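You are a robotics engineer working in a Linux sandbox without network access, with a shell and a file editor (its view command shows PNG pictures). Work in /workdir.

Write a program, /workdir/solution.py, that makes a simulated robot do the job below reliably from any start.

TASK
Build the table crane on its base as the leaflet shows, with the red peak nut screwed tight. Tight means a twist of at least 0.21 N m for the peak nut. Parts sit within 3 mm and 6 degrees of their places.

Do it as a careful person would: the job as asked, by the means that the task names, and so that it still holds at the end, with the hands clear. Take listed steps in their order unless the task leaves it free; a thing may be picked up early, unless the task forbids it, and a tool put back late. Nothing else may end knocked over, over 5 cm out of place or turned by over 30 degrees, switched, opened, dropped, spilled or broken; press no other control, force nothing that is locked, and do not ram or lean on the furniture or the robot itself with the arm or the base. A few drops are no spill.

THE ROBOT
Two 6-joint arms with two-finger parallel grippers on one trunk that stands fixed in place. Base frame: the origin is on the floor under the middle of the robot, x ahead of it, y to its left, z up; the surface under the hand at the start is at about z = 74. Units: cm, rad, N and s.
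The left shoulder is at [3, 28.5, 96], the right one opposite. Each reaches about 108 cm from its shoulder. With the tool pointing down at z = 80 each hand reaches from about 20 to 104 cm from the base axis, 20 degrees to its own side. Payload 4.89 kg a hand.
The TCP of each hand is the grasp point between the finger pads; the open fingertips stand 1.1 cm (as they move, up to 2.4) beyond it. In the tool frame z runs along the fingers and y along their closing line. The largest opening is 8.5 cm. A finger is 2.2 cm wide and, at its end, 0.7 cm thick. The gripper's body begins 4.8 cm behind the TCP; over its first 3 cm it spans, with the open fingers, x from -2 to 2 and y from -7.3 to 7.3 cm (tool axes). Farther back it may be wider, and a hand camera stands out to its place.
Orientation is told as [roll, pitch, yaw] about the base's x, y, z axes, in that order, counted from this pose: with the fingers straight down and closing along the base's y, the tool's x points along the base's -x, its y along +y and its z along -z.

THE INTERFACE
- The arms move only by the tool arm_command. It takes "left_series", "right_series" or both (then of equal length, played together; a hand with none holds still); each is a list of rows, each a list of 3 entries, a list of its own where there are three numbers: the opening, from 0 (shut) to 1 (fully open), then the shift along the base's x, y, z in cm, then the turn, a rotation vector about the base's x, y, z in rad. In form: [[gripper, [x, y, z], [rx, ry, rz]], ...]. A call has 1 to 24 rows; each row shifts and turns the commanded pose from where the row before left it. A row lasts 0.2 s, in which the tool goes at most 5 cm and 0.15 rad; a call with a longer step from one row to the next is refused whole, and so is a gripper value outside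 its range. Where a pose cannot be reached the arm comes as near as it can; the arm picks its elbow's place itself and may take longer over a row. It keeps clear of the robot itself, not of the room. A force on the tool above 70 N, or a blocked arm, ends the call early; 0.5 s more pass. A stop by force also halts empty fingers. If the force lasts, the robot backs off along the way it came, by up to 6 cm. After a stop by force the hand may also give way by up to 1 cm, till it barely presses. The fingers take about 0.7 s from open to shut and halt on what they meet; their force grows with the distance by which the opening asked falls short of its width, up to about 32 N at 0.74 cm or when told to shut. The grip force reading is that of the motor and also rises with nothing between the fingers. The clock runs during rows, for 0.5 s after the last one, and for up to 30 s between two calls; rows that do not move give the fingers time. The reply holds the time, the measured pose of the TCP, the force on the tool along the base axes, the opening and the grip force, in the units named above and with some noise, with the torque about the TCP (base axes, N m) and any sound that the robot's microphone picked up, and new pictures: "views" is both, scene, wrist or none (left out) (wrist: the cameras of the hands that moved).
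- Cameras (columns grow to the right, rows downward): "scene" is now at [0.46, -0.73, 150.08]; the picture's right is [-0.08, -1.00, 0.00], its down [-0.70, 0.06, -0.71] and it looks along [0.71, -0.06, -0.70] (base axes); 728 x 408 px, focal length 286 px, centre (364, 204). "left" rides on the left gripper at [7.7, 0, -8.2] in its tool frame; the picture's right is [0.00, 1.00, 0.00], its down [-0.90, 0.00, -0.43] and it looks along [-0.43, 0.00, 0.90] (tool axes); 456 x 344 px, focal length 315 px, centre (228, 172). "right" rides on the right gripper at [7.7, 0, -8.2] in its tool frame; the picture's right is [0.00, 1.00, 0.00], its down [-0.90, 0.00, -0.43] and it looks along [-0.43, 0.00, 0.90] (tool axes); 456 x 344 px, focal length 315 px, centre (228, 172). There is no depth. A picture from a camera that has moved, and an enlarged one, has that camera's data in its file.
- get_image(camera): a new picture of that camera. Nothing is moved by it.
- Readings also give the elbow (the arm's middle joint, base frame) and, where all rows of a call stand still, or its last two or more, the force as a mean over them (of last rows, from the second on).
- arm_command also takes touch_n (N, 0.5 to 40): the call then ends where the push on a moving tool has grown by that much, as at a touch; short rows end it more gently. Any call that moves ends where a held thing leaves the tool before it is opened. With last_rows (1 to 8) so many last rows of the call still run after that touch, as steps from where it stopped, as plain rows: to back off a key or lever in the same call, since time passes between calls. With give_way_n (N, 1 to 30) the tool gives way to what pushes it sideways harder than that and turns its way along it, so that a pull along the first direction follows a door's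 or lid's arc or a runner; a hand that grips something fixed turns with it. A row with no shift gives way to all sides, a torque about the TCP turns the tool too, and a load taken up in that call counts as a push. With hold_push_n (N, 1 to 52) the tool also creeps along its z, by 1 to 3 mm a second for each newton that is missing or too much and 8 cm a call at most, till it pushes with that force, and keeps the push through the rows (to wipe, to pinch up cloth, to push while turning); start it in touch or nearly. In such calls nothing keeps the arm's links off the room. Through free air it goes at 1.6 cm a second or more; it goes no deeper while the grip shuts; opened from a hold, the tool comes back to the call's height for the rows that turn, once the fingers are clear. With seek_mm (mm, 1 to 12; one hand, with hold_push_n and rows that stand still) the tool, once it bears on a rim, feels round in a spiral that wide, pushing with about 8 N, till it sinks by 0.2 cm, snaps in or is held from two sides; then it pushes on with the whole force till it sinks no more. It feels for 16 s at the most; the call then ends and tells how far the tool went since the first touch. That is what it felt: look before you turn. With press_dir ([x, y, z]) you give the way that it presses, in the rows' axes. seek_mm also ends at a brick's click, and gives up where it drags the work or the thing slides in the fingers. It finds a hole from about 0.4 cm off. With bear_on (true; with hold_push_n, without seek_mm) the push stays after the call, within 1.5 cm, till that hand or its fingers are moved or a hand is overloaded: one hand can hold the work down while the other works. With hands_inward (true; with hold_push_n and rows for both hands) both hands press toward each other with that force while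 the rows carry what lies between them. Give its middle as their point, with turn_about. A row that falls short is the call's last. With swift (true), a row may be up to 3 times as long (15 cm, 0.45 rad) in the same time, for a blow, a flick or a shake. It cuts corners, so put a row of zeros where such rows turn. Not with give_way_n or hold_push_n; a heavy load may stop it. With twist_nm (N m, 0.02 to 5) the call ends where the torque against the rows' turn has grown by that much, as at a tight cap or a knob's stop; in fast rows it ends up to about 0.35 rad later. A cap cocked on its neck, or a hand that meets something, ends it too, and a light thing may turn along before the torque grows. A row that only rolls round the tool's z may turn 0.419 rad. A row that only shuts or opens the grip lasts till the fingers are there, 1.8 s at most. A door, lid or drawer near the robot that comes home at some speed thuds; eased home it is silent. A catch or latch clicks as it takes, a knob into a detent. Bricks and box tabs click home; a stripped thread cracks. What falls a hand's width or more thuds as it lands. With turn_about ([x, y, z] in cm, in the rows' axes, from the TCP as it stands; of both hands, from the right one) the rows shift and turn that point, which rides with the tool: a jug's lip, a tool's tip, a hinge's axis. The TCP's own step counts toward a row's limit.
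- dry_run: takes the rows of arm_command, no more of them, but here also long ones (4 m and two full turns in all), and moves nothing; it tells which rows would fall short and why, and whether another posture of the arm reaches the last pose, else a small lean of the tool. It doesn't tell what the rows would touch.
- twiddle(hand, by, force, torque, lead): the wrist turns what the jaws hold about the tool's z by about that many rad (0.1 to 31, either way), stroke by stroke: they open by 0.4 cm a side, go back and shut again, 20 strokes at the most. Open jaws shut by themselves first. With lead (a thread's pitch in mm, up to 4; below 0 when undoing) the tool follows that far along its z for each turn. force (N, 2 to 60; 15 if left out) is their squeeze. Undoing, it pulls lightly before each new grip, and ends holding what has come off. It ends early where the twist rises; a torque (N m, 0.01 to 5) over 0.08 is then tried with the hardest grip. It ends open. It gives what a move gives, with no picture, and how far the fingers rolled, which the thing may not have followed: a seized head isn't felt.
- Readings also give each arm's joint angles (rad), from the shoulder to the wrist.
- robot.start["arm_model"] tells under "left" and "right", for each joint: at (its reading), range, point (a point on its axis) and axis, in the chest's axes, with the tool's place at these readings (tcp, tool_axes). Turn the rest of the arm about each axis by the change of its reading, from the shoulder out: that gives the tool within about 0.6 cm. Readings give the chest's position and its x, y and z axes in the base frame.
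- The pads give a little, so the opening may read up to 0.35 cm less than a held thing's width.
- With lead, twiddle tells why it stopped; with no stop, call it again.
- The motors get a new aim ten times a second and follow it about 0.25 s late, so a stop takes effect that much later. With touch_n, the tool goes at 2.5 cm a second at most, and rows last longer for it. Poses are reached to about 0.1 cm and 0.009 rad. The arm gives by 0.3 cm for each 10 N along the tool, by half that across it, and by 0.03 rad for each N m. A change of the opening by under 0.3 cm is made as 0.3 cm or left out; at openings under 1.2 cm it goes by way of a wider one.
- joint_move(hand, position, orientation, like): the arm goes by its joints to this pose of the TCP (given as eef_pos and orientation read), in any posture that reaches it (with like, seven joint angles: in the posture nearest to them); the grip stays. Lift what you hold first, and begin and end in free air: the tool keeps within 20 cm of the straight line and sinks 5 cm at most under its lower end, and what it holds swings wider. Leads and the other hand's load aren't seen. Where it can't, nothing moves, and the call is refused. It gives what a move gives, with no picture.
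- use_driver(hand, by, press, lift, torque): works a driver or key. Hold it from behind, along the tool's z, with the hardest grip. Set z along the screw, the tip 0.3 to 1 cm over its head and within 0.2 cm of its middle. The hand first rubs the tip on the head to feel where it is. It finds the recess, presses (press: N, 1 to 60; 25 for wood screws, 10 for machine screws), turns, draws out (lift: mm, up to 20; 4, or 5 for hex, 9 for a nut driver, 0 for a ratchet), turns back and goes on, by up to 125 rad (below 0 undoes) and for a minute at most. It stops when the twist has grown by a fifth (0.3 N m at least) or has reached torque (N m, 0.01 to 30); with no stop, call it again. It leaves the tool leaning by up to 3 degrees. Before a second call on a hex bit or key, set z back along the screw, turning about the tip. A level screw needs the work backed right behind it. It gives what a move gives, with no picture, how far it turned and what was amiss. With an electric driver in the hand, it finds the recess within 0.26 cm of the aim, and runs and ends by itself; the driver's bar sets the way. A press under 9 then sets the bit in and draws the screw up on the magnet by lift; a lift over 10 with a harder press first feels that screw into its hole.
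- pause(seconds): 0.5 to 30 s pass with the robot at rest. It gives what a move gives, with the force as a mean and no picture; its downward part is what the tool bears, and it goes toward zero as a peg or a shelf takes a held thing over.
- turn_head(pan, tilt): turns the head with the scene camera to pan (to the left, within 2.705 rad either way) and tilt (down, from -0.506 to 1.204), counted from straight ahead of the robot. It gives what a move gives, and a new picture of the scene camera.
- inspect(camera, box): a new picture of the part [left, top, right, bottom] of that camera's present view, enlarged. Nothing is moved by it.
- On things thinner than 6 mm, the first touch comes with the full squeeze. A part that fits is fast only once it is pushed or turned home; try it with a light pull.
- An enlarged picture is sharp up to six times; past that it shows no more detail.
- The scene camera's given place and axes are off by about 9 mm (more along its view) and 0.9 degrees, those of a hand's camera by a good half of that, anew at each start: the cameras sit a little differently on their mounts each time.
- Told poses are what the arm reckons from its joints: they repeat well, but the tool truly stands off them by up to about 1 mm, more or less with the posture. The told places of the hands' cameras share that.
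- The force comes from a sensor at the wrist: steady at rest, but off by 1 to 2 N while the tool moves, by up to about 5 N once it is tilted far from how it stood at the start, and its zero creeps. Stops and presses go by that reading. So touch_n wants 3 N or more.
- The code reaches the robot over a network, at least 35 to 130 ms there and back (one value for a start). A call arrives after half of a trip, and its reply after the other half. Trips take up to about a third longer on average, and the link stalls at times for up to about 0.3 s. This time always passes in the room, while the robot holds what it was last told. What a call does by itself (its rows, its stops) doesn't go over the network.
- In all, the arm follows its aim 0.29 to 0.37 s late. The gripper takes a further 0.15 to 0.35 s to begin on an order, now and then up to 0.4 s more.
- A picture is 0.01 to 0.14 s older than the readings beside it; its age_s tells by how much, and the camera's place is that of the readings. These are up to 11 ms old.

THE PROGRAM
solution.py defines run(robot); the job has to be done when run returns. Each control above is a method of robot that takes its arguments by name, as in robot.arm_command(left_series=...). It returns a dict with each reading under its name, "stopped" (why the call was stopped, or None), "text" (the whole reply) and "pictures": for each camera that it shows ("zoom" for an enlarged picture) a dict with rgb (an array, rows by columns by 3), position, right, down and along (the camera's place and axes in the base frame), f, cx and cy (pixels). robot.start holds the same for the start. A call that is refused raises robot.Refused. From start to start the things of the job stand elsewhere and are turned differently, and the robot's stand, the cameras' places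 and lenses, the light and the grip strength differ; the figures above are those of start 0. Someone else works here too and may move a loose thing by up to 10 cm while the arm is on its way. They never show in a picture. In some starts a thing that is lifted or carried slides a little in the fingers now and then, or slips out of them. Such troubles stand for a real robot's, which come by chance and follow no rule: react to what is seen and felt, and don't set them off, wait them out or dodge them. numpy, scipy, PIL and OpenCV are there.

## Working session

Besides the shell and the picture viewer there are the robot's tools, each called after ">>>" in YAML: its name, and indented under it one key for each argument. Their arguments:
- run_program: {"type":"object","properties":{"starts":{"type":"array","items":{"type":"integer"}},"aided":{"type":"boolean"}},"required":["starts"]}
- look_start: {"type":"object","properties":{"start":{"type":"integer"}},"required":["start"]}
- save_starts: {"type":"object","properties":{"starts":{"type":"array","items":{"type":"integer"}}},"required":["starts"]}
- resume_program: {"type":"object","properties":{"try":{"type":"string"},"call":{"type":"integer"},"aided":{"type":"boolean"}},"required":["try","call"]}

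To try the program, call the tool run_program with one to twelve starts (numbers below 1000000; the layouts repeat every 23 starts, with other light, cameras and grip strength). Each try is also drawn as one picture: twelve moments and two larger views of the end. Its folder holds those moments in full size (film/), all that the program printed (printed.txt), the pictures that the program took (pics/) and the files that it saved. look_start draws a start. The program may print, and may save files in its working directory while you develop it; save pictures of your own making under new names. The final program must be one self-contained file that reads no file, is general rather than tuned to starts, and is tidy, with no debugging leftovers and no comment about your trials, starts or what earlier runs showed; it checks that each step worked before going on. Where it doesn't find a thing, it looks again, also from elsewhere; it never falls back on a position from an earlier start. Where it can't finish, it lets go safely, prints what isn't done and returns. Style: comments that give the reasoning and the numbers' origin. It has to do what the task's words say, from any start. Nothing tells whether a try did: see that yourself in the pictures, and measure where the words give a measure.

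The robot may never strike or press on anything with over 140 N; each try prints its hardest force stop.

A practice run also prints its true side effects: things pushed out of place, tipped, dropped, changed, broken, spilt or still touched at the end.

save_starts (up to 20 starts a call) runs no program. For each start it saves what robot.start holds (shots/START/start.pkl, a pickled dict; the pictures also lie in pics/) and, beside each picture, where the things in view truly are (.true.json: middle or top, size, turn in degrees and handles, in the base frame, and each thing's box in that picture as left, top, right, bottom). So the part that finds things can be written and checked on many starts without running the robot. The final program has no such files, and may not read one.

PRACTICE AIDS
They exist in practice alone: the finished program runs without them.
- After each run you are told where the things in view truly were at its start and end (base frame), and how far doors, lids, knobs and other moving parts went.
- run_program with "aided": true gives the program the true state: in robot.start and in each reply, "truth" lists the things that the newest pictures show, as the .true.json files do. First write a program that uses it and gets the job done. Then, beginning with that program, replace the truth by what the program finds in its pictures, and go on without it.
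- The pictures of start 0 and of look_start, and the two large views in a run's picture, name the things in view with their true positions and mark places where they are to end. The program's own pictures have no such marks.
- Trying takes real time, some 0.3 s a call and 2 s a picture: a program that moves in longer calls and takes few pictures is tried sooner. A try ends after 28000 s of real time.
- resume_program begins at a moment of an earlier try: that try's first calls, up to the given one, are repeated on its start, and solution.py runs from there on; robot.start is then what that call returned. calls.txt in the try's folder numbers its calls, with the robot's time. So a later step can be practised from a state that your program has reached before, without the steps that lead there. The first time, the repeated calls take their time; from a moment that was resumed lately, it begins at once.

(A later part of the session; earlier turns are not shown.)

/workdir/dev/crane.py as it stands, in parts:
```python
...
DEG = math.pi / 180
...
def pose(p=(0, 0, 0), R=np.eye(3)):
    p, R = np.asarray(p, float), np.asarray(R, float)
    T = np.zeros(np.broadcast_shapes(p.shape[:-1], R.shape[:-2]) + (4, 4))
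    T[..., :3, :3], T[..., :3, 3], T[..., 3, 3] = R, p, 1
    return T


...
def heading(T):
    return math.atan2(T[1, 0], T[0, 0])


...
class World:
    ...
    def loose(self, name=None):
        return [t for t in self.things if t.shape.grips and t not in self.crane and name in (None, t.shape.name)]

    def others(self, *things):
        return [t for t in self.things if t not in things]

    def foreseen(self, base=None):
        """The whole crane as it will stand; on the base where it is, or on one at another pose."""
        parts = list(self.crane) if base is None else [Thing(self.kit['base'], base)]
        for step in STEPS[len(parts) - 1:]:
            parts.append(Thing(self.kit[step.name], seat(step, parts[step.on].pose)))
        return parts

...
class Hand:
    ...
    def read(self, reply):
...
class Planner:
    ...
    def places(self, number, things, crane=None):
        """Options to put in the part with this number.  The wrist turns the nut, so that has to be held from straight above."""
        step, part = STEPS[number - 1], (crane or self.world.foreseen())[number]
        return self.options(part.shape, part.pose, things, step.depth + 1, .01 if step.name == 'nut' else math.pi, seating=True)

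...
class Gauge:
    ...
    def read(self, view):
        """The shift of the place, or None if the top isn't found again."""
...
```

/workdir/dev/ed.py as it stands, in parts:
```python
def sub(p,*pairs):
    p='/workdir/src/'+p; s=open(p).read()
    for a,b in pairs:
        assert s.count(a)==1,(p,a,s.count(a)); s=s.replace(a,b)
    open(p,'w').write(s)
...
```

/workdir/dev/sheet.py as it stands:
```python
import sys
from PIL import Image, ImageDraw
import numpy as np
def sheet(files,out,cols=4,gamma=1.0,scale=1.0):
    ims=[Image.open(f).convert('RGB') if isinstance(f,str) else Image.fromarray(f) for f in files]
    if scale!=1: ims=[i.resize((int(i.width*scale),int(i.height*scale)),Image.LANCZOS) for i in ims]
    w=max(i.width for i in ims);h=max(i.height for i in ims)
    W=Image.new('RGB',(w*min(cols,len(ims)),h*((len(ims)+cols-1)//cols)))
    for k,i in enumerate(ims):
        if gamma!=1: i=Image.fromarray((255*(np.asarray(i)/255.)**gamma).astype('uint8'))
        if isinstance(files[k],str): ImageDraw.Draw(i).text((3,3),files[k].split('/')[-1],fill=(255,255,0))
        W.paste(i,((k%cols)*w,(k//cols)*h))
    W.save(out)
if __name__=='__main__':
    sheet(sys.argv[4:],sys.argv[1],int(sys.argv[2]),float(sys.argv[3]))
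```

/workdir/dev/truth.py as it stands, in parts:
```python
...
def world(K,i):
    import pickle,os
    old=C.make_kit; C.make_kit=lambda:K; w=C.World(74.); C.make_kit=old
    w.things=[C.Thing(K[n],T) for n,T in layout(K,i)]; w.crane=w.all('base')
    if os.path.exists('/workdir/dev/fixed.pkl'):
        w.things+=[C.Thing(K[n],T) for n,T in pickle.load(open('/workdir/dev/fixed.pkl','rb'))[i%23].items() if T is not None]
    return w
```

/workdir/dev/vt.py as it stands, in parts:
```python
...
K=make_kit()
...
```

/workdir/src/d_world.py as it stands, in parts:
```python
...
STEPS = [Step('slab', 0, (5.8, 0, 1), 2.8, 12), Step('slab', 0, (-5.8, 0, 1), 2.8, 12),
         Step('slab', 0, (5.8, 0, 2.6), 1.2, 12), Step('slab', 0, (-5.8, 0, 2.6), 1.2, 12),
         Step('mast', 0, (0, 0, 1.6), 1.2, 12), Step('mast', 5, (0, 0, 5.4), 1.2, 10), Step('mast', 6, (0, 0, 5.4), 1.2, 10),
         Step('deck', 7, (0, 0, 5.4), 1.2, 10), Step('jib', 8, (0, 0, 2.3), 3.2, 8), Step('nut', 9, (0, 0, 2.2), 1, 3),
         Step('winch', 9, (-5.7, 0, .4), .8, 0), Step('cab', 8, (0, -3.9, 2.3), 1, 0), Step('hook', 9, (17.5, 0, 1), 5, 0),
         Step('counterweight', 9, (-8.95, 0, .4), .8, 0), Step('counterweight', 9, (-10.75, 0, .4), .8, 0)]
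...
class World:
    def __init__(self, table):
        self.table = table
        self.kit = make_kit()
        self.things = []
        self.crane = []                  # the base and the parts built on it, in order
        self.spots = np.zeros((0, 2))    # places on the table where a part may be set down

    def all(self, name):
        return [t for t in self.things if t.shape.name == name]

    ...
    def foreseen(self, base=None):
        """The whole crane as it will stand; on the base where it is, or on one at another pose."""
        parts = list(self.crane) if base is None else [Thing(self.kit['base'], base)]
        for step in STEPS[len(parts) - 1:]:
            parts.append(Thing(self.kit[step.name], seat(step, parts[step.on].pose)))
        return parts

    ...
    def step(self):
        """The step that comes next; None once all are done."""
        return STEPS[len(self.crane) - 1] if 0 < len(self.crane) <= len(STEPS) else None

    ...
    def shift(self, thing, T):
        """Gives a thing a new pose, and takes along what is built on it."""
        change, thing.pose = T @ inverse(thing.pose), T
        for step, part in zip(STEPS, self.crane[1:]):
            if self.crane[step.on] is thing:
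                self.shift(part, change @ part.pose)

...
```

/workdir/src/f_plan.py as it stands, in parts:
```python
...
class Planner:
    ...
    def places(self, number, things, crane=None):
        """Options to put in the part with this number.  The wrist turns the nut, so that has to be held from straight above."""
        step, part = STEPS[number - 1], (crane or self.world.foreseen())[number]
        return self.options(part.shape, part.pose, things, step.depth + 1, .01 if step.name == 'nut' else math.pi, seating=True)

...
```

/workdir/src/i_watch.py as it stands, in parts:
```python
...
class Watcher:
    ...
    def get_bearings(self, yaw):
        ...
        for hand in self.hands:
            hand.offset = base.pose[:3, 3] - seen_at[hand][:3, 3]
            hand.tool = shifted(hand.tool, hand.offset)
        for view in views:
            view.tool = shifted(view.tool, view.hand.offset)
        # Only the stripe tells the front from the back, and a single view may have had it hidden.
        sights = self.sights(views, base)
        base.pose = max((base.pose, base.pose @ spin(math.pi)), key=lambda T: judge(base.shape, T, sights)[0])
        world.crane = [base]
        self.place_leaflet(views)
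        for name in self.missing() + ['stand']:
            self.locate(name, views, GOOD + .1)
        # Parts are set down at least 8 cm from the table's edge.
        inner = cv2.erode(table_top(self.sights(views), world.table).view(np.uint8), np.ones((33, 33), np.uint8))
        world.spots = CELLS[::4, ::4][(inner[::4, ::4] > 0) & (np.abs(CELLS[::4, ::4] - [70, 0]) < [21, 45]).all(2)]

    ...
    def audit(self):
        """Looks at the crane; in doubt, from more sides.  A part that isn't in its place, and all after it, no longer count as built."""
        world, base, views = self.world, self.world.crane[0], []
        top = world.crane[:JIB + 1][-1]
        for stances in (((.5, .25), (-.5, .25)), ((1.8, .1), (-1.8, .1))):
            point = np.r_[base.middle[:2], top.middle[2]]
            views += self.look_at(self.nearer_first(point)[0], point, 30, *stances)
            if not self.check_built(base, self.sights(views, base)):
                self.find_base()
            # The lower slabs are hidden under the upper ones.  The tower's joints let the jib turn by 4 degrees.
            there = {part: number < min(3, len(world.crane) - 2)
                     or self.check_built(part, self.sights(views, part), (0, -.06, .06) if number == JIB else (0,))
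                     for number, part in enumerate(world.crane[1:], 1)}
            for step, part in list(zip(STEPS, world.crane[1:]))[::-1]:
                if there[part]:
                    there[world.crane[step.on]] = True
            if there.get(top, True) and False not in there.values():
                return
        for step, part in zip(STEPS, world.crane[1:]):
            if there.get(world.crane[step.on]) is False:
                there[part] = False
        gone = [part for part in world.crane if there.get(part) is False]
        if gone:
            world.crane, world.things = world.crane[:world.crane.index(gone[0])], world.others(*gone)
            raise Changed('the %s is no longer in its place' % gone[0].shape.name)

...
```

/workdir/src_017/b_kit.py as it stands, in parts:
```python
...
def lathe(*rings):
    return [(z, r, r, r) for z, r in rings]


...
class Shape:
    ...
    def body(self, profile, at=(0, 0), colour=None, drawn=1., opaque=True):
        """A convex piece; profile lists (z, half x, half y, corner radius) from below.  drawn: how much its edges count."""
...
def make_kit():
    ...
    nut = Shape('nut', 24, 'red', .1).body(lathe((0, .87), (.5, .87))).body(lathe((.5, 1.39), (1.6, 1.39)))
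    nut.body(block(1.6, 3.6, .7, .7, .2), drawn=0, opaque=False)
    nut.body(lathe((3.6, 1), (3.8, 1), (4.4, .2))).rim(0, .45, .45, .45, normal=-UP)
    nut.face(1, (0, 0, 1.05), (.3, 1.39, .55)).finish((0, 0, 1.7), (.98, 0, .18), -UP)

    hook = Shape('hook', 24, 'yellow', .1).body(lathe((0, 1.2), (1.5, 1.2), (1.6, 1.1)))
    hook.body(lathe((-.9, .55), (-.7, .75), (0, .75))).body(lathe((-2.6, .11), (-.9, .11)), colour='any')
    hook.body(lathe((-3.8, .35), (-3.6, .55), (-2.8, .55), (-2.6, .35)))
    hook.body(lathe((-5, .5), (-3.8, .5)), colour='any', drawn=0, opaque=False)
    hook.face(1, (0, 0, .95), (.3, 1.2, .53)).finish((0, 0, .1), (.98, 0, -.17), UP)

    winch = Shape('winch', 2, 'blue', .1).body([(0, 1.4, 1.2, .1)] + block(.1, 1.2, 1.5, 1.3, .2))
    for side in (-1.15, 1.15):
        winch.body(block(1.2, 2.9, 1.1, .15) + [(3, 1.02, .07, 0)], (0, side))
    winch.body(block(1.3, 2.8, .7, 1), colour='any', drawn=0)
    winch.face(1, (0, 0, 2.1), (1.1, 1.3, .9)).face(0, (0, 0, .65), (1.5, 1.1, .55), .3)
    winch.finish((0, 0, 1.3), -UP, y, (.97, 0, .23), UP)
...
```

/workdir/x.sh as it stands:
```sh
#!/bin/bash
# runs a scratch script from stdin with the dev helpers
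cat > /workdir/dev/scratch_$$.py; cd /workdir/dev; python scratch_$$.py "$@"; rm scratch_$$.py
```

```bash
cd /workdir; cat dev/ed.py; python - <<'EOF'
import re
def sub(f,a,b,n=1):
    p='/workdir/src/'+f; s=open(p).read(); assert s.count(a)>=1,(f,a); 
    if n==1: assert s.count(a)==1,(f,a,s.count(a))
    open(p,'w').write(s.replace(a,b))
sub('b_kit.py',"hook.body(lathe((-5, .5), (-3.8, .5)), colour='any', drawn=0, opaque=False)","hook.body(lathe((-5, .33), (-3.8, .5)), colour='any', drawn=0, opaque=False)")
sub('d_world.py',"""        self.crane = []                  # the base and the parts built on it, in order
""","""        self.crane = []                  # the base and the parts built on it, in order
        self.steps = STEPS
""")
sub('d_world.py',"""    def all(self, name):""","""    def begin(self, base):
        \"\"\"Starts the crane.  Of the two counterweights, the one farther from the robot goes in first: the fingers then lean away from it.\"\"\"
        self.crane = [base]
        self.steps = STEPS if base.pose[0, 0] > 0 else STEPS[:-2] + STEPS[:-3:-1]

    def all(self, name):""")
sub('d_world.py',"for step in STEPS[len(parts) - 1:]:","for step in self.steps[len(parts) - 1:]:")
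sub('d_world.py',"return STEPS[len(self.crane) - 1] if","return self.steps[len(self.crane) - 1] if")
sub('d_world.py',"zip(STEPS, self.crane[1:])","zip(self.steps, self.crane[1:])")
sub('f_plan.py',"step, part = STEPS[number - 1], (crane","step, part = self.world.steps[number - 1], (crane")
sub('i_watch.py',"zip(STEPS, world.crane[1:])","zip(world.steps, world.crane[1:])",2)
sub('i_watch.py',"        world.crane = [base]\n","        world.begin(base)\n")
EOF
sed -i "s/w.crane=w.all('base')/w.begin(w.all('base')[0])/" dev/truth.py; ./build.sh; grep -n "crane *=\|\.crane" dev/snap.py dev/harness.py dev/mock.py | head -20; cd dev; (timeout 550 python t8.py 0 1 2 3 4 5 6 7 8 9 > /tmp/t8a.txt 2>&1 &) ; timeout 550 python t8.py 10 11 12 13 14 15 16 17 18 19; cat /tmp/t8a.txt
```

```text
def sub(p,*pairs):
    p='/workdir/src/'+p; s=open(p).read()
    for a,b in pairs:
        assert s.count(a)==1,(p,a,s.count(a)); s=s.replace(a,b)
    open(p,'w').write(s)
def between(p,a,b,new):
    p='/workdir/src/'+p; s=open(p).read()
    i=s.index(a); j=s.index(b,i) if b else len(s)
    open(p,'w').write(s[:i]+new+s[j:])
dev/snap.py:6:    return dict(things=[(t.shape.name,t.pose.copy(),t.resting) for t in th],vague=[t.vague for t in th],crane=[ix(t) for t in w.crane],spots=w.spots,table=w.table,
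dev/snap.py:11:    w=b.world; w.things=th=[C.Thing(w.kit[n],T,r) for n,T,r in s['things']]; w.crane=[th[i] for i in s['crane']]; w.spots=s['spots']; w.table=s['table']
dev/mock.py:19:        if t is w.crane[0]: t.pose=upright(T,74); return
dev/mock.py:22:            if length(d[:2])<.3 and d[2]<1.2 and lean(P)<.1: t.pose=shifted(w.place,THREAD*UP*(sh.name=='nut')); w.crane.append(t); return
dev/mock.py:38:                    h.gap=np.ptp(p[:,1]); s.fixed=t in w.crane[1:] and t.shape.name=='nut' and s.rolled>0
dev/mock.py:39:                    if t in w.crane[1:] and not s.fixed: w.crane=w.crane[:w.crane.index(t)]
dev/mock.py:42:                    s.fall=s.rng.uniform(3,25) if s.rng.random()<s.drop and t is not w.crane[0] else None
dev/mock.py:66:        w=s.w; nut=w.crane[NUT]; go=min(by,37.5-s.rolled); s.rolled+=go; nut.pose=shifted(nut.pose,-go*THREAD/37.5*UP); s.h[hand].gap=3.6; s.t+=4.5*abs(go)
dev/mock.py:94:    m=Mock(lay,seed,*map(float,sys.argv[3:])); harness.run(m,limit=4000); print('MOCK',lay,seed,'built',len(m.w.crane)-1,'rolled',m.rolled)
10 n=21 32s max 6: *Lbase[89  6]>[83 10] Rslab(1.6 p30 t30) Lslab Lslab Lslab *Rcoun[73 10]>[66 22] Lmast Lmast Rmast Rdeck Rjib(2.7 p30 t31 r9) *Rnut(4.8 p110 t10)[ 92 -12]>[ 74 -12] *Rnut(1.8 p40 t60)[ 74 -12]>[ 74 -12] Lnut Lwinc *Rcab[ 86 -32]>[ 74 -20] Lcab *Rhook(1.7 p90 t10)[87 -8]>[ 74 -14] Lhook(1.5 p40 t40) Rcoun Lcoun
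11 n=17 21s max 6: Lslab Lslab Rslab Rslab Rmast Rmast Rmast Rdeck Rjib *Rnut(4.7 p100 t0)[ 69 -40]>[ 66 -22] *Rnut(1.8 p40 t60)[ 66 -22]>[ 66 -22] Rnut Lwinc Rcab Rhook(1.6 p40 t40) Rcoun Rcoun
12 n=18 20s max 6: Rslab Lslab Rslab Lslab Lmast Rmast Rmast Rdeck Ljib *Rnut(4.7 p100 t0)[ 81 -35]>[ 74 -34] *Rnut(1.8 p40 t60)[ 74 -34]>[ 74 -34] Rnut Lwinc Rcab *Rhook(1.4 p80 t0)[65  0]>[ 64 -16] Rhook(1.4 p40 t40) Lcoun Rcoun
13 n=17 19s max 5: Lslab Lslab Lslab Lslab Rmast Rmast Rmast Rdeck *Ljib[94  7]>[62 44] Ljib *Rnut(2.0 p40 t60)[ 91 -38]>[ 76 -42] Rnut Rwinc(1.5 p30 t30) Rcab Rhook(1.6 p40 t40) Lcoun Lcoun
14 n=17 22s max 5: Lslab Lslab Lslab Lslab Rmast Rmast Rmast Ldeck Ljib(2.7 p50 t50 r3) *Rnut(2.6 p60 t40)[ 68 -31]>[ 62 -30] Lnut Lwinc *Rcab[ 98 -17]>[ 74 -12] Lcab Lhook(1.5 p40 t40) Lcoun Lcoun(1.5 p10 t10)
15 n=19 30s max 8: Lslab Lslab Lslab Lslab *Rnut(5.0 p90 t10)[ 84 -11]>[ 70 -40] Rmast Lmast Rmast Rdeck *Ljib[94  3]>[90 44] Ljib *Rnut(2.3 p40 t60)[ 70 -40]>[ 64 -28] Lnut Lwinc Rcab Lhook(1.4 p40 t40) Lcoun *Lcoun[93 23]>[74 34] Lcoun
16 n=17 23s max 5: Lslab Lslab Lslab Lslab Rmast Rmast Rmast Ldeck Rjib *Rnut(2.2 p60 t40)[ 68 -26]>[ 68 -26] Rnut Rwinc Rcab *Rhook(2.0 p110 t30)[ 81 -21]>[ 68 -22] Lhook(1.5 p40 t40) Lcoun Rcoun(3.1 p40 t40 r4)
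17 n=16 25s max 6: Lslab Lslab Lslab Lslab(1.4 p0 t5 r5) Rmast Rmast Rmast Rdeck Rjib *Rnut(2.5 p60 t40)[ 76 -27]>[ 72 -34] Rnut Lwinc(2.4 p30 t30) Rcab Rhook(1.5 p40 t40) Lcoun Rcoun(3.0 p50 t50)
18 n=18 25s max 5: Rslab Lslab Lslab Lslab *Lcoun(1.3 p40 t40)[100  -2]>[78 16] *Rhook(6.8 p90 t18 r15)[ 99 -15]>[66 30] Rmast Rmast Rmast Rdeck Rjib *Rnut(2.2 p60 t40)[ 70 -35]>[ 70 -34] Rnut Rwinc(2.5 p50 t50) Rcab Lhook(1.3 p40 t40) Rcoun Rcoun
19 n=17 19s max 6: Lslab Lslab Lslab Lslab Rmast Rmast Rmast Rdeck Rjib *Rnut(4.8 p110 t10)[ 88 -22]>[ 72 -28] *Rnut(1.8 p40 t60)[ 72 -28]>[ 72 -28] Rnut Lwinc Lcab Rhook(1.5 p40 t40) Rcoun Lcoun
0 n=18 23s max 6: Lslab Lslab Lslab Lslab Lmast Rmast Rmast Rdeck Rjib(1.4 p40 t40) *Rnut(4.7 p100 t0)[ 81 -24]>[ 72 -28] *Rnut(1.8 p40 t60)[ 72 -28]>[ 72 -28] Rnut Rwinc Rcab Lhook(2.2 p30 t50) Lcoun *Lcoun[67  9]>[66 20] Rcoun
1 n=18 27s max 8: Rslab Rslab Rslab Lslab *Rhook(1.5 p80 t0)[ 87 -23]>[64 14] Rmast Rmast Rmast Rdeck Rjib(1.6 p20 t21 r5) *Rnut(1.9 p40 t60)[ 77 -30]>[ 72 -30] Rnut Lwinc Rcab Lhook(1.5 p40 t40) Lcoun(1.2 p30 t30) *Lcoun[89  6]>[66  6] Rcoun
2 n=19 24s max 5: Rslab Rslab Lslab Lslab Rmast Rmast Rmast Rdeck *Rjib[93 -6]>[62 36] Ljib *Rnut(1.9 p40 t60)[ 66 -36]>[ 66 -36] Rnut Rwinc Rcab *Rhook(1.5 p80 t0)[ 92 -39]>[ 74 -44] Rhook(1.4 p40 t40) Lcoun *Lcoun(1.3 p30 t30)[100  16]>[68 24] Rcoun
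3 n=18 29s max 6: *Rbase[83 -4]>[81 -4] Rslab Lslab Rslab Lslab Rmast Rmast Rmast Rdeck Ljib(2.1 p40 t40 r4) *Rnut(1.8 p40 t60)[ 66 -37]>[ 66 -36] Rnut Lwinc Rcab Lhook(1.4 p40 t40) Lcoun *Lcoun(1.6 p30 t30)[83 13]>[66 12] Rcoun
4 n=17 18s max 4: Rslab Lslab Lslab Lslab *Rjib(1.6 p40 t40)[95  2]>[68 40] Lmast Lmast Rmast Rdeck Ljib *Rnut(2.6 p60 t40)[ 85 -39]>[ 74 -42] Rnut Rwinc Rcab Rhook(1.5 p40 t40) Rcoun Rcoun
5 n=18 20s max 5: Lslab Lslab Rslab Lslab Rmast Rmast Rmast Rdeck Ljib *Lnut(4.8 p100 t0)[81  1]>[78 16] *Lnut(1.8 p40 t60)[78 16]>[78 16] Lnut Lwinc Rcab *Rhook(1.4 p80 t0)[ 85 -19]>[ 68 -28] Rhook(1.4 p40 t40) Lcoun Lcoun
6 n=18 27s max 7: Lslab Lslab Lslab Lslab Lmast Rmast Rmast Rdeck Ljib *Rnut(5.0 p100 t0)[86  3]>[ 62 -14] *Rnut(1.8 p40 t60)[ 62 -14]>[ 62 -14] Rnut Lwinc Rcab *Rhook(1.7 p100 t20)[ 75 -13]>[ 68 -22] Rhook(1.4 p40 t40) Rcoun Lcoun
7 n=17 18s max 5: Rslab Lslab Rslab Lslab Rmast Rmast Rmast Rdeck Rjib *Lnut(1.9 p40 t60)[ 68 -20]>[ 66 -26] Rnut Lwinc Rcab Lhook(1.4 p40 t40) Lcoun *Lcoun[94 16]>[74 22] Rcoun
8 n=18 21s max 5: Rslab Lslab Lslab Lslab Rmast Rmast Rmast Ldeck Ljib *Rnut(4.9 p100 t0)[ 90 -13]>[ 66 -12] *Lnut(1.8 p40 t60)[ 66 -12]>[ 66 -12] Lnut Lwinc Rcab *Rhook(1.8 p90 t10)[ 95 -29]>[ 74 -34] Lhook(1.6 p40 t40) Lcoun Lcoun
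9 n=18 23s max 6: Lslab Rslab Lslab Rslab Rmast Rmast Rmast Rdeck *Ljib(1.4 p40 t40)[96  2]>[86 44] Ljib *Rnut(2.6 p60 t40)[ 99 -19]>[ 74 -38] Rnut Lwinc Lcab *Rhook(1.5 p80 t0)[ 73 -14]>[ 68 -20] Lhook(1.4 p40 t40) Lcoun Lcoun
```

```bash
cd /workdir; ./x.sh <<'EOF'
from vt import *
import t8
for L in (0,1,2,3,7,15):
    w=truth.world(K,L); P=Planner(w,t8.H); base=w.crane[0]
    fixed=w.others(*w.crane,*w.loose())
    print(L,base.pose[:2,3],round(heading(base.pose)/DEG))
    for steps in (STEPS,STEPS[:-2]+STEPS[:-3:-1]):
        w.steps=steps; crane=w.foreseen()
        for n in (14,15):
            o=P.places(n,fixed+crane[:n],crane)
            print('   ',steps[n-1].at[0],[(h.side,round(float(c.min()),2),int(np.isfinite(c).sum()),round(K['counterweight'].grips[c.argmin()].pitch/DEG)) for h,(c,_) in o.items()])
EOF
```

```text
0 [71.7 -7. ] -32
    -8.95 [('left', 0.0, 27, 0), ('right', 0.03, 37, 0)]
    -10.75 [('left', 0.33, 24, 10), ('right', 0.37, 37, 10)]
    -10.75 [('left', 0.0, 83, 0), ('right', 0.01, 90, 0)]
    -8.95 [('left', 0.33, 14, 10), ('right', 0.35, 27, 20)]
1 [82.5 -6.6] -79
    -8.95 [('left', 0.03, 37, 0), ('right', 0.13, 27, 10)]
    -10.75 [('left', 0.37, 37, 10), ('right', 0.61, 6, 10)]
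    -10.75 [('left', 0.01, 90, 0), ('right', 0.03, 60, 10)]
    -8.95 [('left', 0.39, 11, 0), ('right', 0.4, 27, 20)]
2 [81.1 -1.2] -82
    -8.95 [('left', 0.04, 37, 0), ('right', 0.15, 22, 20)]
    -10.75 [('left', 0.38, 37, 10), ('right', inf, 0, 170)]
    -10.75 [('left', 0.0, 90, 0), ('right', 0.06, 57, 10)]
    -8.95 [('left', 0.37, 17, 10), ('right', 0.39, 22, 20)]
3 [82.6 -3.9] -83
    -8.95 [('left', 0.04, 37, 0), ('right', 0.15, 22, 20)]
    -10.75 [('left', 0.38, 37, 10), ('right', inf, 0, 170)]
    -10.75 [('left', 0.0, 90, 0), ('right', 0.04, 57, 10)]
    -8.95 [('left', 0.4, 11, 0), ('right', 0.39, 22, 20)]
7 [78.5 -7.5] -90
    -8.95 [('left', 0.04, 37, 0), ('right', 0.04, 27, 0)]
    -10.75 [('left', 0.38, 37, 10), ('right', 0.45, 11, 0)]
    -10.75 [('left', 0.0, 90, 0), ('right', 0.03, 73, 10)]
    -8.95 [('left', 0.41, 11, 0), ('right', 0.38, 27, 10)]
15 [79.2  4.8] -83
    -8.95 [('left', 0.05, 37, 0), ('right', 0.3, 16, 20)]
    -10.75 [('left', 0.39, 37, 10), ('right', inf, 0, 170)]
    -10.75 [('left', 0.0, 90, 0), ('right', 0.1, 47, 20)]
    -8.95 [('left', 0.37, 27, 20), ('right', 0.41, 16, 30)]
```

```bash
cd /workdir; cat solution.py dev/harness.py dev/snap.py; cat dev/mocks.sh; cat build.sh
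```

```text
import sys; sys.path.insert(0,'/workdir/dev')
import harness
def relay(b,r,note):
    w=b.world
    for t in w.loose(): t.pose=w.lay(t.shape,t.pose).pose
def run(robot): harness.run(robot,hook=relay,resume=('017_start6',217),limit=400)
"""Development only: runs the program with recording and notes in a file."""
import sys,time,traceback,pickle,resource; sys.path.insert(0,'/workdir/dev')
import numpy as np, crane as C, rec, snap
def fmt(a):
    if isinstance(a,(float,np.floating)): return '%.2f'%a
    if isinstance(a,(tuple,list,np.ndarray)): return '['+' '.join(fmt(x) for x in a)+']'
    return str(a)[:48]
class Stop(BaseException): pass
def run(robot,hook=None,main=None,resume=None,limit=1400,until=None):
    """resume: (run, call).  until(builder): ends the try when true at the start of a piece of work."""
    r=rec.Rec(robot,resume and snap.start(resume[0]),resume[1] if resume else 0); log=open('notes.txt','w'); B=[]; t0=time.process_time(); w0=time.time(); sf=open('snaps.pkl','wb')
    t00=robot.start.get('t',0) or 0
    def note(*a): log.write('%3d %5.0f %4.0f '%(r.n,r.t,time.time()-w0)+' '.join(map(fmt,a))+'\n'); log.flush()
    C.note=note
    def pr(*a): log.write('%3d %5.0f %4.0f !! '%(r.n,r.t,time.time()-w0)+' '.join(map(str,a))+'\n'); log.flush(); print('%d %.0fs'%(r.n,r.t),*a)
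    C.print=pr
    init,look,work=C.Builder.__init__,C.Hand.look,C.Builder.work
    def binit(s,rb):
        init(s,rb); B.append(s)
        if resume: snap.restore(s,snap.load(resume[0])[resume[1]])
        if hook: hook(s,r,note)
    def hlook(h):
        if r.t>t00+limit: raise Stop('dev time limit')
        w=B[0].world; r.tag=sys._getframe(1).f_code.co_name
        r.note('world',h.side,h.tool,h.gap,[(t.shape.name,t.pose,t is h.holds) for t in w.things],h.mount,w.table)
        return look(h)
    def bwork(b):
        pickle.dump((r.n,snap.take(b)),sf); sf.flush()
        if until and until(b): raise Stop('until')
        return work(b)
    C.Builder.__init__=binit; C.Hand.look=hlook; C.Builder.work=bwork
    try: (main or C.run)(r)
    except Stop as e: print('STOP',e)
    except Exception: note('CRASH'); print(traceback.format_exc()[-1200:])
    finally: C.Builder.__init__=init; C.Hand.look=look; C.Builder.work=work
    print('calls',r.n,'t',r.t,'cpu %.0f real %.0f'%(time.process_time()-t0,time.time()-w0),'MB',resource.getrusage(resource.RUSAGE_SELF).ru_maxrss//1000)
"""Development only: the builder's state as plain data."""
import sys; sys.path.insert(0,'/workdir/dev')
import pickle,glob,numpy as np,crane as C
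def take(b):
    w=b.world; th=w.things; ix=lambda t:th.index(t) if t in th else None
    return dict(things=[(t.shape.name,t.pose.copy(),t.resting) for t in th],vague=[t.vague for t in th],crane=[ix(t) for t in w.crane],spots=w.spots,table=w.table,
      hands=[dict({k:getattr(h,k) for k in('mount','offset','opening','white','grip','width','origin','tool','gap','force')},holds=ix(h.holds)) for h in b.hands],
      active=b.hands.index(b.watcher.active),cleared=[(ix(t),p) for t,p in b.planner.cleared.items() if t in th],failed=list(b.planner.failed),
      own={k:v for k,v in vars(b).items() if k in('tight','aim','unsure_at','crane_unsure')})
def restore(b,s):
    w=b.world; w.things=th=[C.Thing(w.kit[n],T,r) for n,T,r in s['things']]; w.crane=[th[i] for i in s['crane']]; w.spots=s['spots']; w.table=s['table']
    for t,v in zip(th,s.get('vague',())): t.vague=v
    for h,d in zip(b.hands,s['hands']):
        for k,v in d.items(): setattr(h,k,v)
        h.holds=None if d['holds'] is None else th[d['holds']]
    b.watcher.active=b.hands[s['active']]; b.planner.cleared={th[i]:p for i,p in s['cleared']}; b.planner.failed=list(s['failed'])
    for k,v in s['own'].items(): setattr(b,k,v)
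def load(run):
    d=sorted(glob.glob(f'/workdir/runs/{run}*'))[0]; f=open(d+'/snaps.pkl','rb'); out={}
    while True:
        try: n,s=pickle.load(f); out.setdefault(n,s)
        except EOFError: return out
def start(run): return pickle.load(open(sorted(glob.glob(f'/workdir/runs/{run}*'))[0]+'/rec.pkl','rb'))[2]
if __name__=='__main__':
    import replay
    run=sys.argv[1]; r=replay.Fake(run,int(sys.argv[2])); f=open(f'/workdir/runs/{run}/snaps.pkl','wb'); work=C.Builder.work
    def w(b): pickle.dump((r.n,take(b)),f); f.flush(); return work(b)
    C.Builder.work=w
    try: C.Builder(r).build()
    except replay.End as e: print(run,e,r.n)
#!/bin/bash
# mocks.sh DROP MOVE lay:seed ...
d=$1; m=$2; shift 2
printf '%s\n' "$@" | xargs -P 2 -I{} bash -c 'a={}; timeout 900 python /workdir/dev/mock.py ${a%:*} ${a#*:} '$d' '$m' > /tmp/mock_${a/:/_}.txt 2>&1'
for a in "$@"; do echo "== $a"; cat /tmp/mock_${a/:/_}.txt | cut -c1-150; done
#!/bin/bash
# joins the sections into one program
cat /workdir/src/[a-z]_*.py > /workdir/dev/crane.py
```

```bash
cd /workdir; python - <<'EOF'
p='/workdir/dev/snap.py'; s=open(p).read()
s=s.replace("return dict(things=","return dict(swapped=w.steps is not C.STEPS,things=")
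s=s.replace("    for t,v in zip(th,s.get","    if s.get('swapped'): w.steps=C.STEPS[:-2]+C.STEPS[:-3:-1]\n    for t,v in zip(th,s.get")
open(p,'w').write(s)
EOF
grep -n "w.step\|truth.world\|foreseen" dev/mock.py | head
```

```text
9:        s.start=pickle.load(open('/workdir/shots/0/start.pkl','rb')); s.w=truth.world(K,lay); s.rng=np.random.default_rng(seed); s.drop=drop; s.move=move; s.t=0
20:        if w.step and w.step.name==sh.name and not tumble:
62:                if w.step and w.step.name==t.shape.name and length((t.shape.likest(t.pose,w.place)-w.place)[:2,3])<.5: floor=Thing(t.shape,w.place).bottom+THREAD*(t.shape.name=='nut')
```

>>> resume_program:
  try: "017_start6"
  call: 217
  aided: true

```text
start 6: the program ran to its end; ended at 815 s after 103 calls; force stops 0; side effects: none; picture: runs/019_start6/film.png
truly, at the start (base frame, cm): crane base middle [73.3, 3.8, 75.9], turned -180.0 degrees; ballast slab middle [66.6, 45.0, 74.8], turned -157.0 degrees; ballast slab middle [77.7, 34.4, 74.8], turned 7.0 degrees; ballast slab middle [81.7, 18.4, 74.8], turned -61.0 degrees; ballast slab middle [100.4, 30.6, 74.8], turned 97.0 degrees; mast section middle [78.0, -37.2, 77.3], turned -60.0 degrees; mast section middle [67.8, -8.7, 77.3], turned 171.0 degrees; mast section middle [98.0, -30.9, 77.3], turned 86.0 degrees; slewing deck middle [76.1, -26.2, 76.7], turned 110.0 degrees; crane jib middle [92.3, -0.5, 75.1], turned -91.0 degrees; crane cab middle [63.7, -35.8, 75.5], turned 3.0 degrees; counterweight middle [87.3, 26.7, 75.5], turned -50.0 degrees; counterweight middle [62.8, 25.3, 75.5], turned -120.0 degrees; crane winch middle [90.5, 20.6, 75.5], turned 121.0 degrees; hook block middle [76.3, -15.0, 74.9],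 turned -154.0 degrees; peak nut middle [86.0, 3.5, 75.3], turned 83.0 degrees
truly, at the end (base frame, cm): crane base middle [73.3, 3.8, 75.9], turned -180.0 degrees; ballast slab middle [79.1, 3.8, 75.8], turned -180.0 degrees; ballast slab middle [67.6, 3.8, 77.4], turned 0.0 degrees; ballast slab middle [67.6, 3.7, 75.8], turned -180.0 degrees; ballast slab middle [79.2, 3.9, 77.4], turned 1.0 degrees; mast section middle [73.4, 3.8, 84.3], turned -91.0 degrees; mast section middle [73.4, 3.8, 78.9], turned 179.0 degrees; mast section middle [73.4, 3.8, 89.7], turned 91.0 degrees; slewing deck middle [73.4, 5.2, 94.5], turned -179.0 degrees; crane jib middle [69.8, 3.9, 95.2], turned -180.0 degrees; crane cab middle [73.3, 7.7, 95.6], turned 1.0 degrees; counterweight middle [82.4, 3.9, 96.0], turned 1.0 degrees; counterweight middle [84.2, 3.9, 96.0], turned -179.0 degrees; crane winch middle [79.1, 4.0, 96.0], turned -179.0 degrees; hook block middle [55.9, 3.7, 93.4], turned 79.0 degrees; peak nut middle [73.4, 3.8, 98.5], turned 174.0 degrees
319 810s The crane is built and its nut is tight.
calls 320 t 815.2 cpu 26 real 384 MB 171
```

```bash
cd /workdir; cat runs/019_start6/notes.txt | cut -c1-170; cd dev; python err.py 019_start6 hook counterweight
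```

```text
217     0    1 move left winch True 0.13 0.00 0.00 
219   628    7 refit winch 0.89 [0.09 0.00]
220   632   11 at pick None [-0.04 0.01 0.05]
221   633   13 gap 2.59 2.60
223   637   22 built jib 0.83 0.33 [-0.01 0.02 -0.03] [-0.27 -0.01 -0.02]
223   637   23 in hand winch 0.83 [0.00 -0.02 0.02] [0.11 -0.02 -0.11] 2.59
225   639   26 built jib 0.78 0.64 [-0.02 0.00 -0.01] [-0.22 0.08 -0.04]
225   639   27 in hand winch 0.85 [-0.00 -0.00 0.01] [0.04 0.01 -0.09] 2.59
226   641   30 above [-0.02 -0.04 1.56]
228   644   38 gauge 0.72 0.72 [-0.00 0.01 -0.01]
228   644   38 ease 0.45 None [-0.02 0.05 0.45] [-0.20 0.20 0.10]
230   646   47 gauge 0.72 0.70 [-0.03 0.03 0.01]
230   646   47 ease 0.15 None [-0.04 0.05 0.14] [0.10 -0.20 -0.20]
235   653   59 built jib 0.81 0.99 [0.00 0.03 0.04] [0.45 -0.08 0.20]
235   653   60 rival 0.77 0.60 12.43
235   653   60 seated winch 0.77 1.64 [0.05 -0.04 -0.02] [-0.13 -0.42 0.16]
235   653   60 move right cab True 0.18 0.00 0.00 
238   660   70 refit cab 0.90 [0.04 0.01]
239   664   74 at pick None [0.06 0.00 0.05]
240   665   76 gap 3.01 3.00
243   672   86 built deck 0.82 0.29 [0.01 -0.02 -0.00] [0.11 0.09 -0.82]
243   672   87 in hand cab 0.85 [0.00 0.01 -0.02] [-0.08 -0.03 0.06] 3.01
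245   673   90 built deck 0.84 0.52 [-0.01 0.01 -0.00] [0.08 0.01 0.02]
245   673   91 in hand cab 0.85 [0.00 0.00 -0.01] [-0.05 -0.02 0.01] 3.01
246   675   94 above [-0.02 -0.01 1.70]
248   678  104 gauge 0.65 0.66 [-0.02 0.01 -0.02]
248   678  104 ease 0.65 None [0.01 0.02 0.60] [-0.20 1.10 0.60]
250   681  113 gauge 0.65 0.66 [-0.04 0.01 -0.04]
250   681  113 ease 0.15 None [0.02 0.01 0.15] [0.10 0.60 0.60]
255   688  124 built deck 0.86 0.63 [0.03 0.03 0.01] [-0.38 0.14 -0.58]
255   688  124 rival 0.89 0.89 0.47
255   688  124 seated cab 0.89 2.00 [0.02 -0.06 0.04] [-0.12 -0.28 0.12]
255   688  126 move right hook True 1.59 60.00 20.16 
258   698  138 refit hook 0.95 [0.17 0.02]
259   702  142 at pick None [0.02 0.01 -0.04]
260   703  144 gap 2.34 2.40
263   711  157 built jib 0.94 0.38 [-0.01 -0.04 0.02] [-0.27 0.51 -0.72]
263   711  158 in hand hook 0.86 [0.00 0.02 0.01] [0.04 0.06 -0.06] 2.34
265   712  162 built jib 0.94 0.85 [-0.01 -0.01 -0.01] [0.15 -0.02 0.12]
265   712  163 in hand hook 0.85 [-0.00 0.00 0.00] [0.03 0.07 -0.05] 2.34
266   714  166 above [0.03 0.11 5.72]
268   719  174 gauge 0.88 0.86 [-0.04 -0.00 0.01]
268   719  174 ease 3.30 None [0.00 -0.13 3.36] [-1.00 1.50 1.20]
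270   725  191 gauge 0.88 0.88 [0.07 -0.10 -0.62]
270   725  191 ease 0.05 None [-0.06 0.10 0.13] [-1.80 1.60 1.60]
272   732  213 gauge 0.88 0.93 [-0.07 -0.11 0.04]
272   732  213 spiral None [-0.02 0.11 0.12]
278   740  228 built jib 0.81 1.12 [0.00 -0.02 -0.04] [0.04 -0.10 -0.08]
278   740  228 rival 0.93 0.93 0.84
278   740  228 seated hook 0.93 1.25 [0.06 0.00 0.03] [-0.72 0.49 -0.61]
278   740  229 move left counterweight True 0.27 0.00 0.00 
281   749  241 refit counterweight 0.83 [0.11 0.01]
282   752  245 at pick None [-0.02 0.06 0.06]
283   754  247 gap 2.80 2.80
285   758  256 built jib 0.70 0.28 [0.02 0.07 -0.02] [0.24 -0.09 0.66]
285   758  256 in hand counterweight 0.78 [0.00 -0.02 0.04] [-0.04 -0.09 0.04] 2.80
287   759  260 built jib 0.69 0.55 [-0.01 -0.00 -0.01] [0.08 0.16 -0.02]
287   759  261 in hand counterweight 0.76 [0.00 -0.00 0.01] [0.03 -0.09 -0.02] 2.80
288   761  263 above [0.07 0.03 1.50]
290   764  274 gauge 0.74 0.71 [-0.01 0.00 0.00]
290   764  274 ease 0.45 None [0.01 0.06 0.50] [0.50 0.00 -0.20]
292   767  285 gauge 0.74 0.70 [-0.00 -0.01 -0.02]
292   767  285 ease 0.15 None [0.01 -0.05 0.12] [0.30 0.20 0.10]
297   774  298 built jib 0.72 0.75 [-0.00 -0.01 0.04] [-0.34 -0.31 -0.10]
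297   774  298 rival 0.89 0.90 3.00
297   774  298 seated counterweight 0.89 1.40 [-0.02 0.01 -0.06] [-0.38 0.39 0.44]
297   774  299 move left counterweight True 0.69 0.00 0.00 
299   779  306 refit counterweight 0.85 [0.11 0.04]
300   783  310 at pick None [-0.05 0.04 -0.01]
301   784  312 gap 2.80 2.80
303   788  320 built jib 0.65 0.36 [-0.03 0.05 -0.01] [1.22 -0.07 -0.08]
303   788  320 in hand counterweight 0.75 [0.00 -0.04 -0.01] [0.02 -0.03 -0.02] 2.80
305   790  324 built jib 0.64 0.55 [-0.00 0.00 -0.00] [0.16 -0.05 0.01]
305   790  324 in hand counterweight 0.55 [-0.00 -0.01 0.01] [0.05 0.01 -0.05] 2.80
306   792  328 above [-0.03 -0.00 1.47]
308   794  337 gauge 0.82 0.84 [0.00 0.03 -0.09]
308   794  337 ease 0.45 None [-0.01 0.02 0.51] [-0.40 0.10 0.20]
310   797  353 gauge 0.82 0.80 [0.05 0.03 -0.03]
310   797  353 ease 0.15 None [0.03 0.02 0.18] [-0.10 0.10 -0.10]
315   804  368 built jib 0.65 0.61 [-0.01 -0.03 0.03] [-1.24 0.39 0.30]
315   804  368 rival 0.82 0.83 6.48
315   804  368 seated counterweight 0.82 1.08 [-0.00 0.02 -0.05] [0.04 -0.15 -0.49]
319   810  376 built base 0.81 0.73 [0.02 0.00 0.00] [0.01 0.01 0.19]
319   810  376 built slab 0.85 1.52 [-0.04 0.02 -0.01] [0.06 -0.04 0.07]
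319   810  376 built slab 0.85 0.54 [-0.06 0.02 -0.00] [0.01 -0.01 -0.17]
319   810  376 built mast 0.96 0.30 [-0.05 -0.01 -0.00] [-0.00 -0.00 0.19]
319   810  376 built mast 0.87 0.27 [-0.01 0.03 -0.01] [0.02 -0.02 -1.53]
319   810  376 built mast 0.91 0.33 [-0.05 0.08 -0.00] [0.02 0.05 -1.94]
319   810  377 built deck 0.73 0.53 [-0.09 -0.02 -0.01] [0.08 -0.04 -0.00]
319   810  377 built jib 0.71 0.90 [-0.04 -0.04 0.00] [0.20 -0.42 -0.37]
319   810  377 built nut 0.83 2.00 [0.01 -0.01 -0.01] [0.02 -0.05 -0.15]
319   810  377 built winch 0.68 1.42 [-0.00 -0.03 -0.01] [-0.30 -0.01 -1.06]
319   810  377 built cab 0.91 2.00 [-0.10 0.04 0.00] [0.03 -0.06 0.26]
319   810  377 built hook 0.84 0.26 [0.02 0.04 -0.06] [-0.34 0.38 -0.68]
319   810  377 built counterweight 0.95 1.23 [0.05 -0.02 0.00] [-0.36 0.15 0.08]
319   810  377 built counterweight 0.93 0.91 [0.04 -0.06 0.01] [-0.23 0.41 -1.62]
319   810  377 twist -0.04 [-0.13 -0.08 20.11] [0.25 -0.15 -0.04]
319   810  377 !! The crane is built and its nut is tight.
019_start6
268 hook tilt 60 true-believed [0.05 0.02 0.02] 0 jib [ 0.04  0.06 -0.01] 0 deck [ 0.03  0.05 -0.06] 0
270 hook tilt 60 true-believed [0.07 0.   0.04] 0 jib [-0.06  0.06 -0.11] 2 deck [0.03 0.05 0.04] 2
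272 hook tilt 60 true-believed [ 0.03 -0.01  0.05] 0 jib [ 0.04  0.06 -0.01] 0 deck [ 0.13  0.05 -0.06] 0
290 counterweight tilt 0 true-believed [-0.01  0.03 -0.  ] 1 jib [0.05 0.13 0.06] 0 deck [ 0.03  0.05 -0.06] 0
292 counterweight tilt 0 true-believed [-0.04  0.03  0.08] 0 jib [0.04 0.13 0.06] 0 deck [ 0.03  0.05 -0.06] 0
308 counterweight tilt 0 true-believed [0.06 0.01 0.02] 1 jib [ 0.    0.14 -0.  ] 0 deck [ 0.13  0.05 -0.06] 0
310 counterweight tilt 0 true-believed [0.02 0.01 0.05] 1 jib [ 0.    0.04 -0.  ] 0 deck [ 0.13  0.05 -0.06] 0
```

```bash
cd /workdir; cat > solution.py <<'EOF'
import sys; sys.path.insert(0,'/workdir/dev')
import harness
def run(robot): harness.run(robot,limit=1800)
EOF
timeout 570 dev/mocks.sh .1 .01 10:4 9:2
```

```text
== 10:4
375 810s The crane is built and its nut is tight.
calls 376 t 813.850000000015 cpu 129 real 128 MB 515
MOCK 10 4 built 15 rolled 37.5
== 9:2
151 263s Step 9: the jib has left the fingers.
271 633s Step 13: the hook has left the fingers.
354 783s The crane is built and its nut is tight.
calls 355 t 786.7500000000306 cpu 122 real 122 MB 558
MOCK 9 2 built 15 rolled 37.5
```

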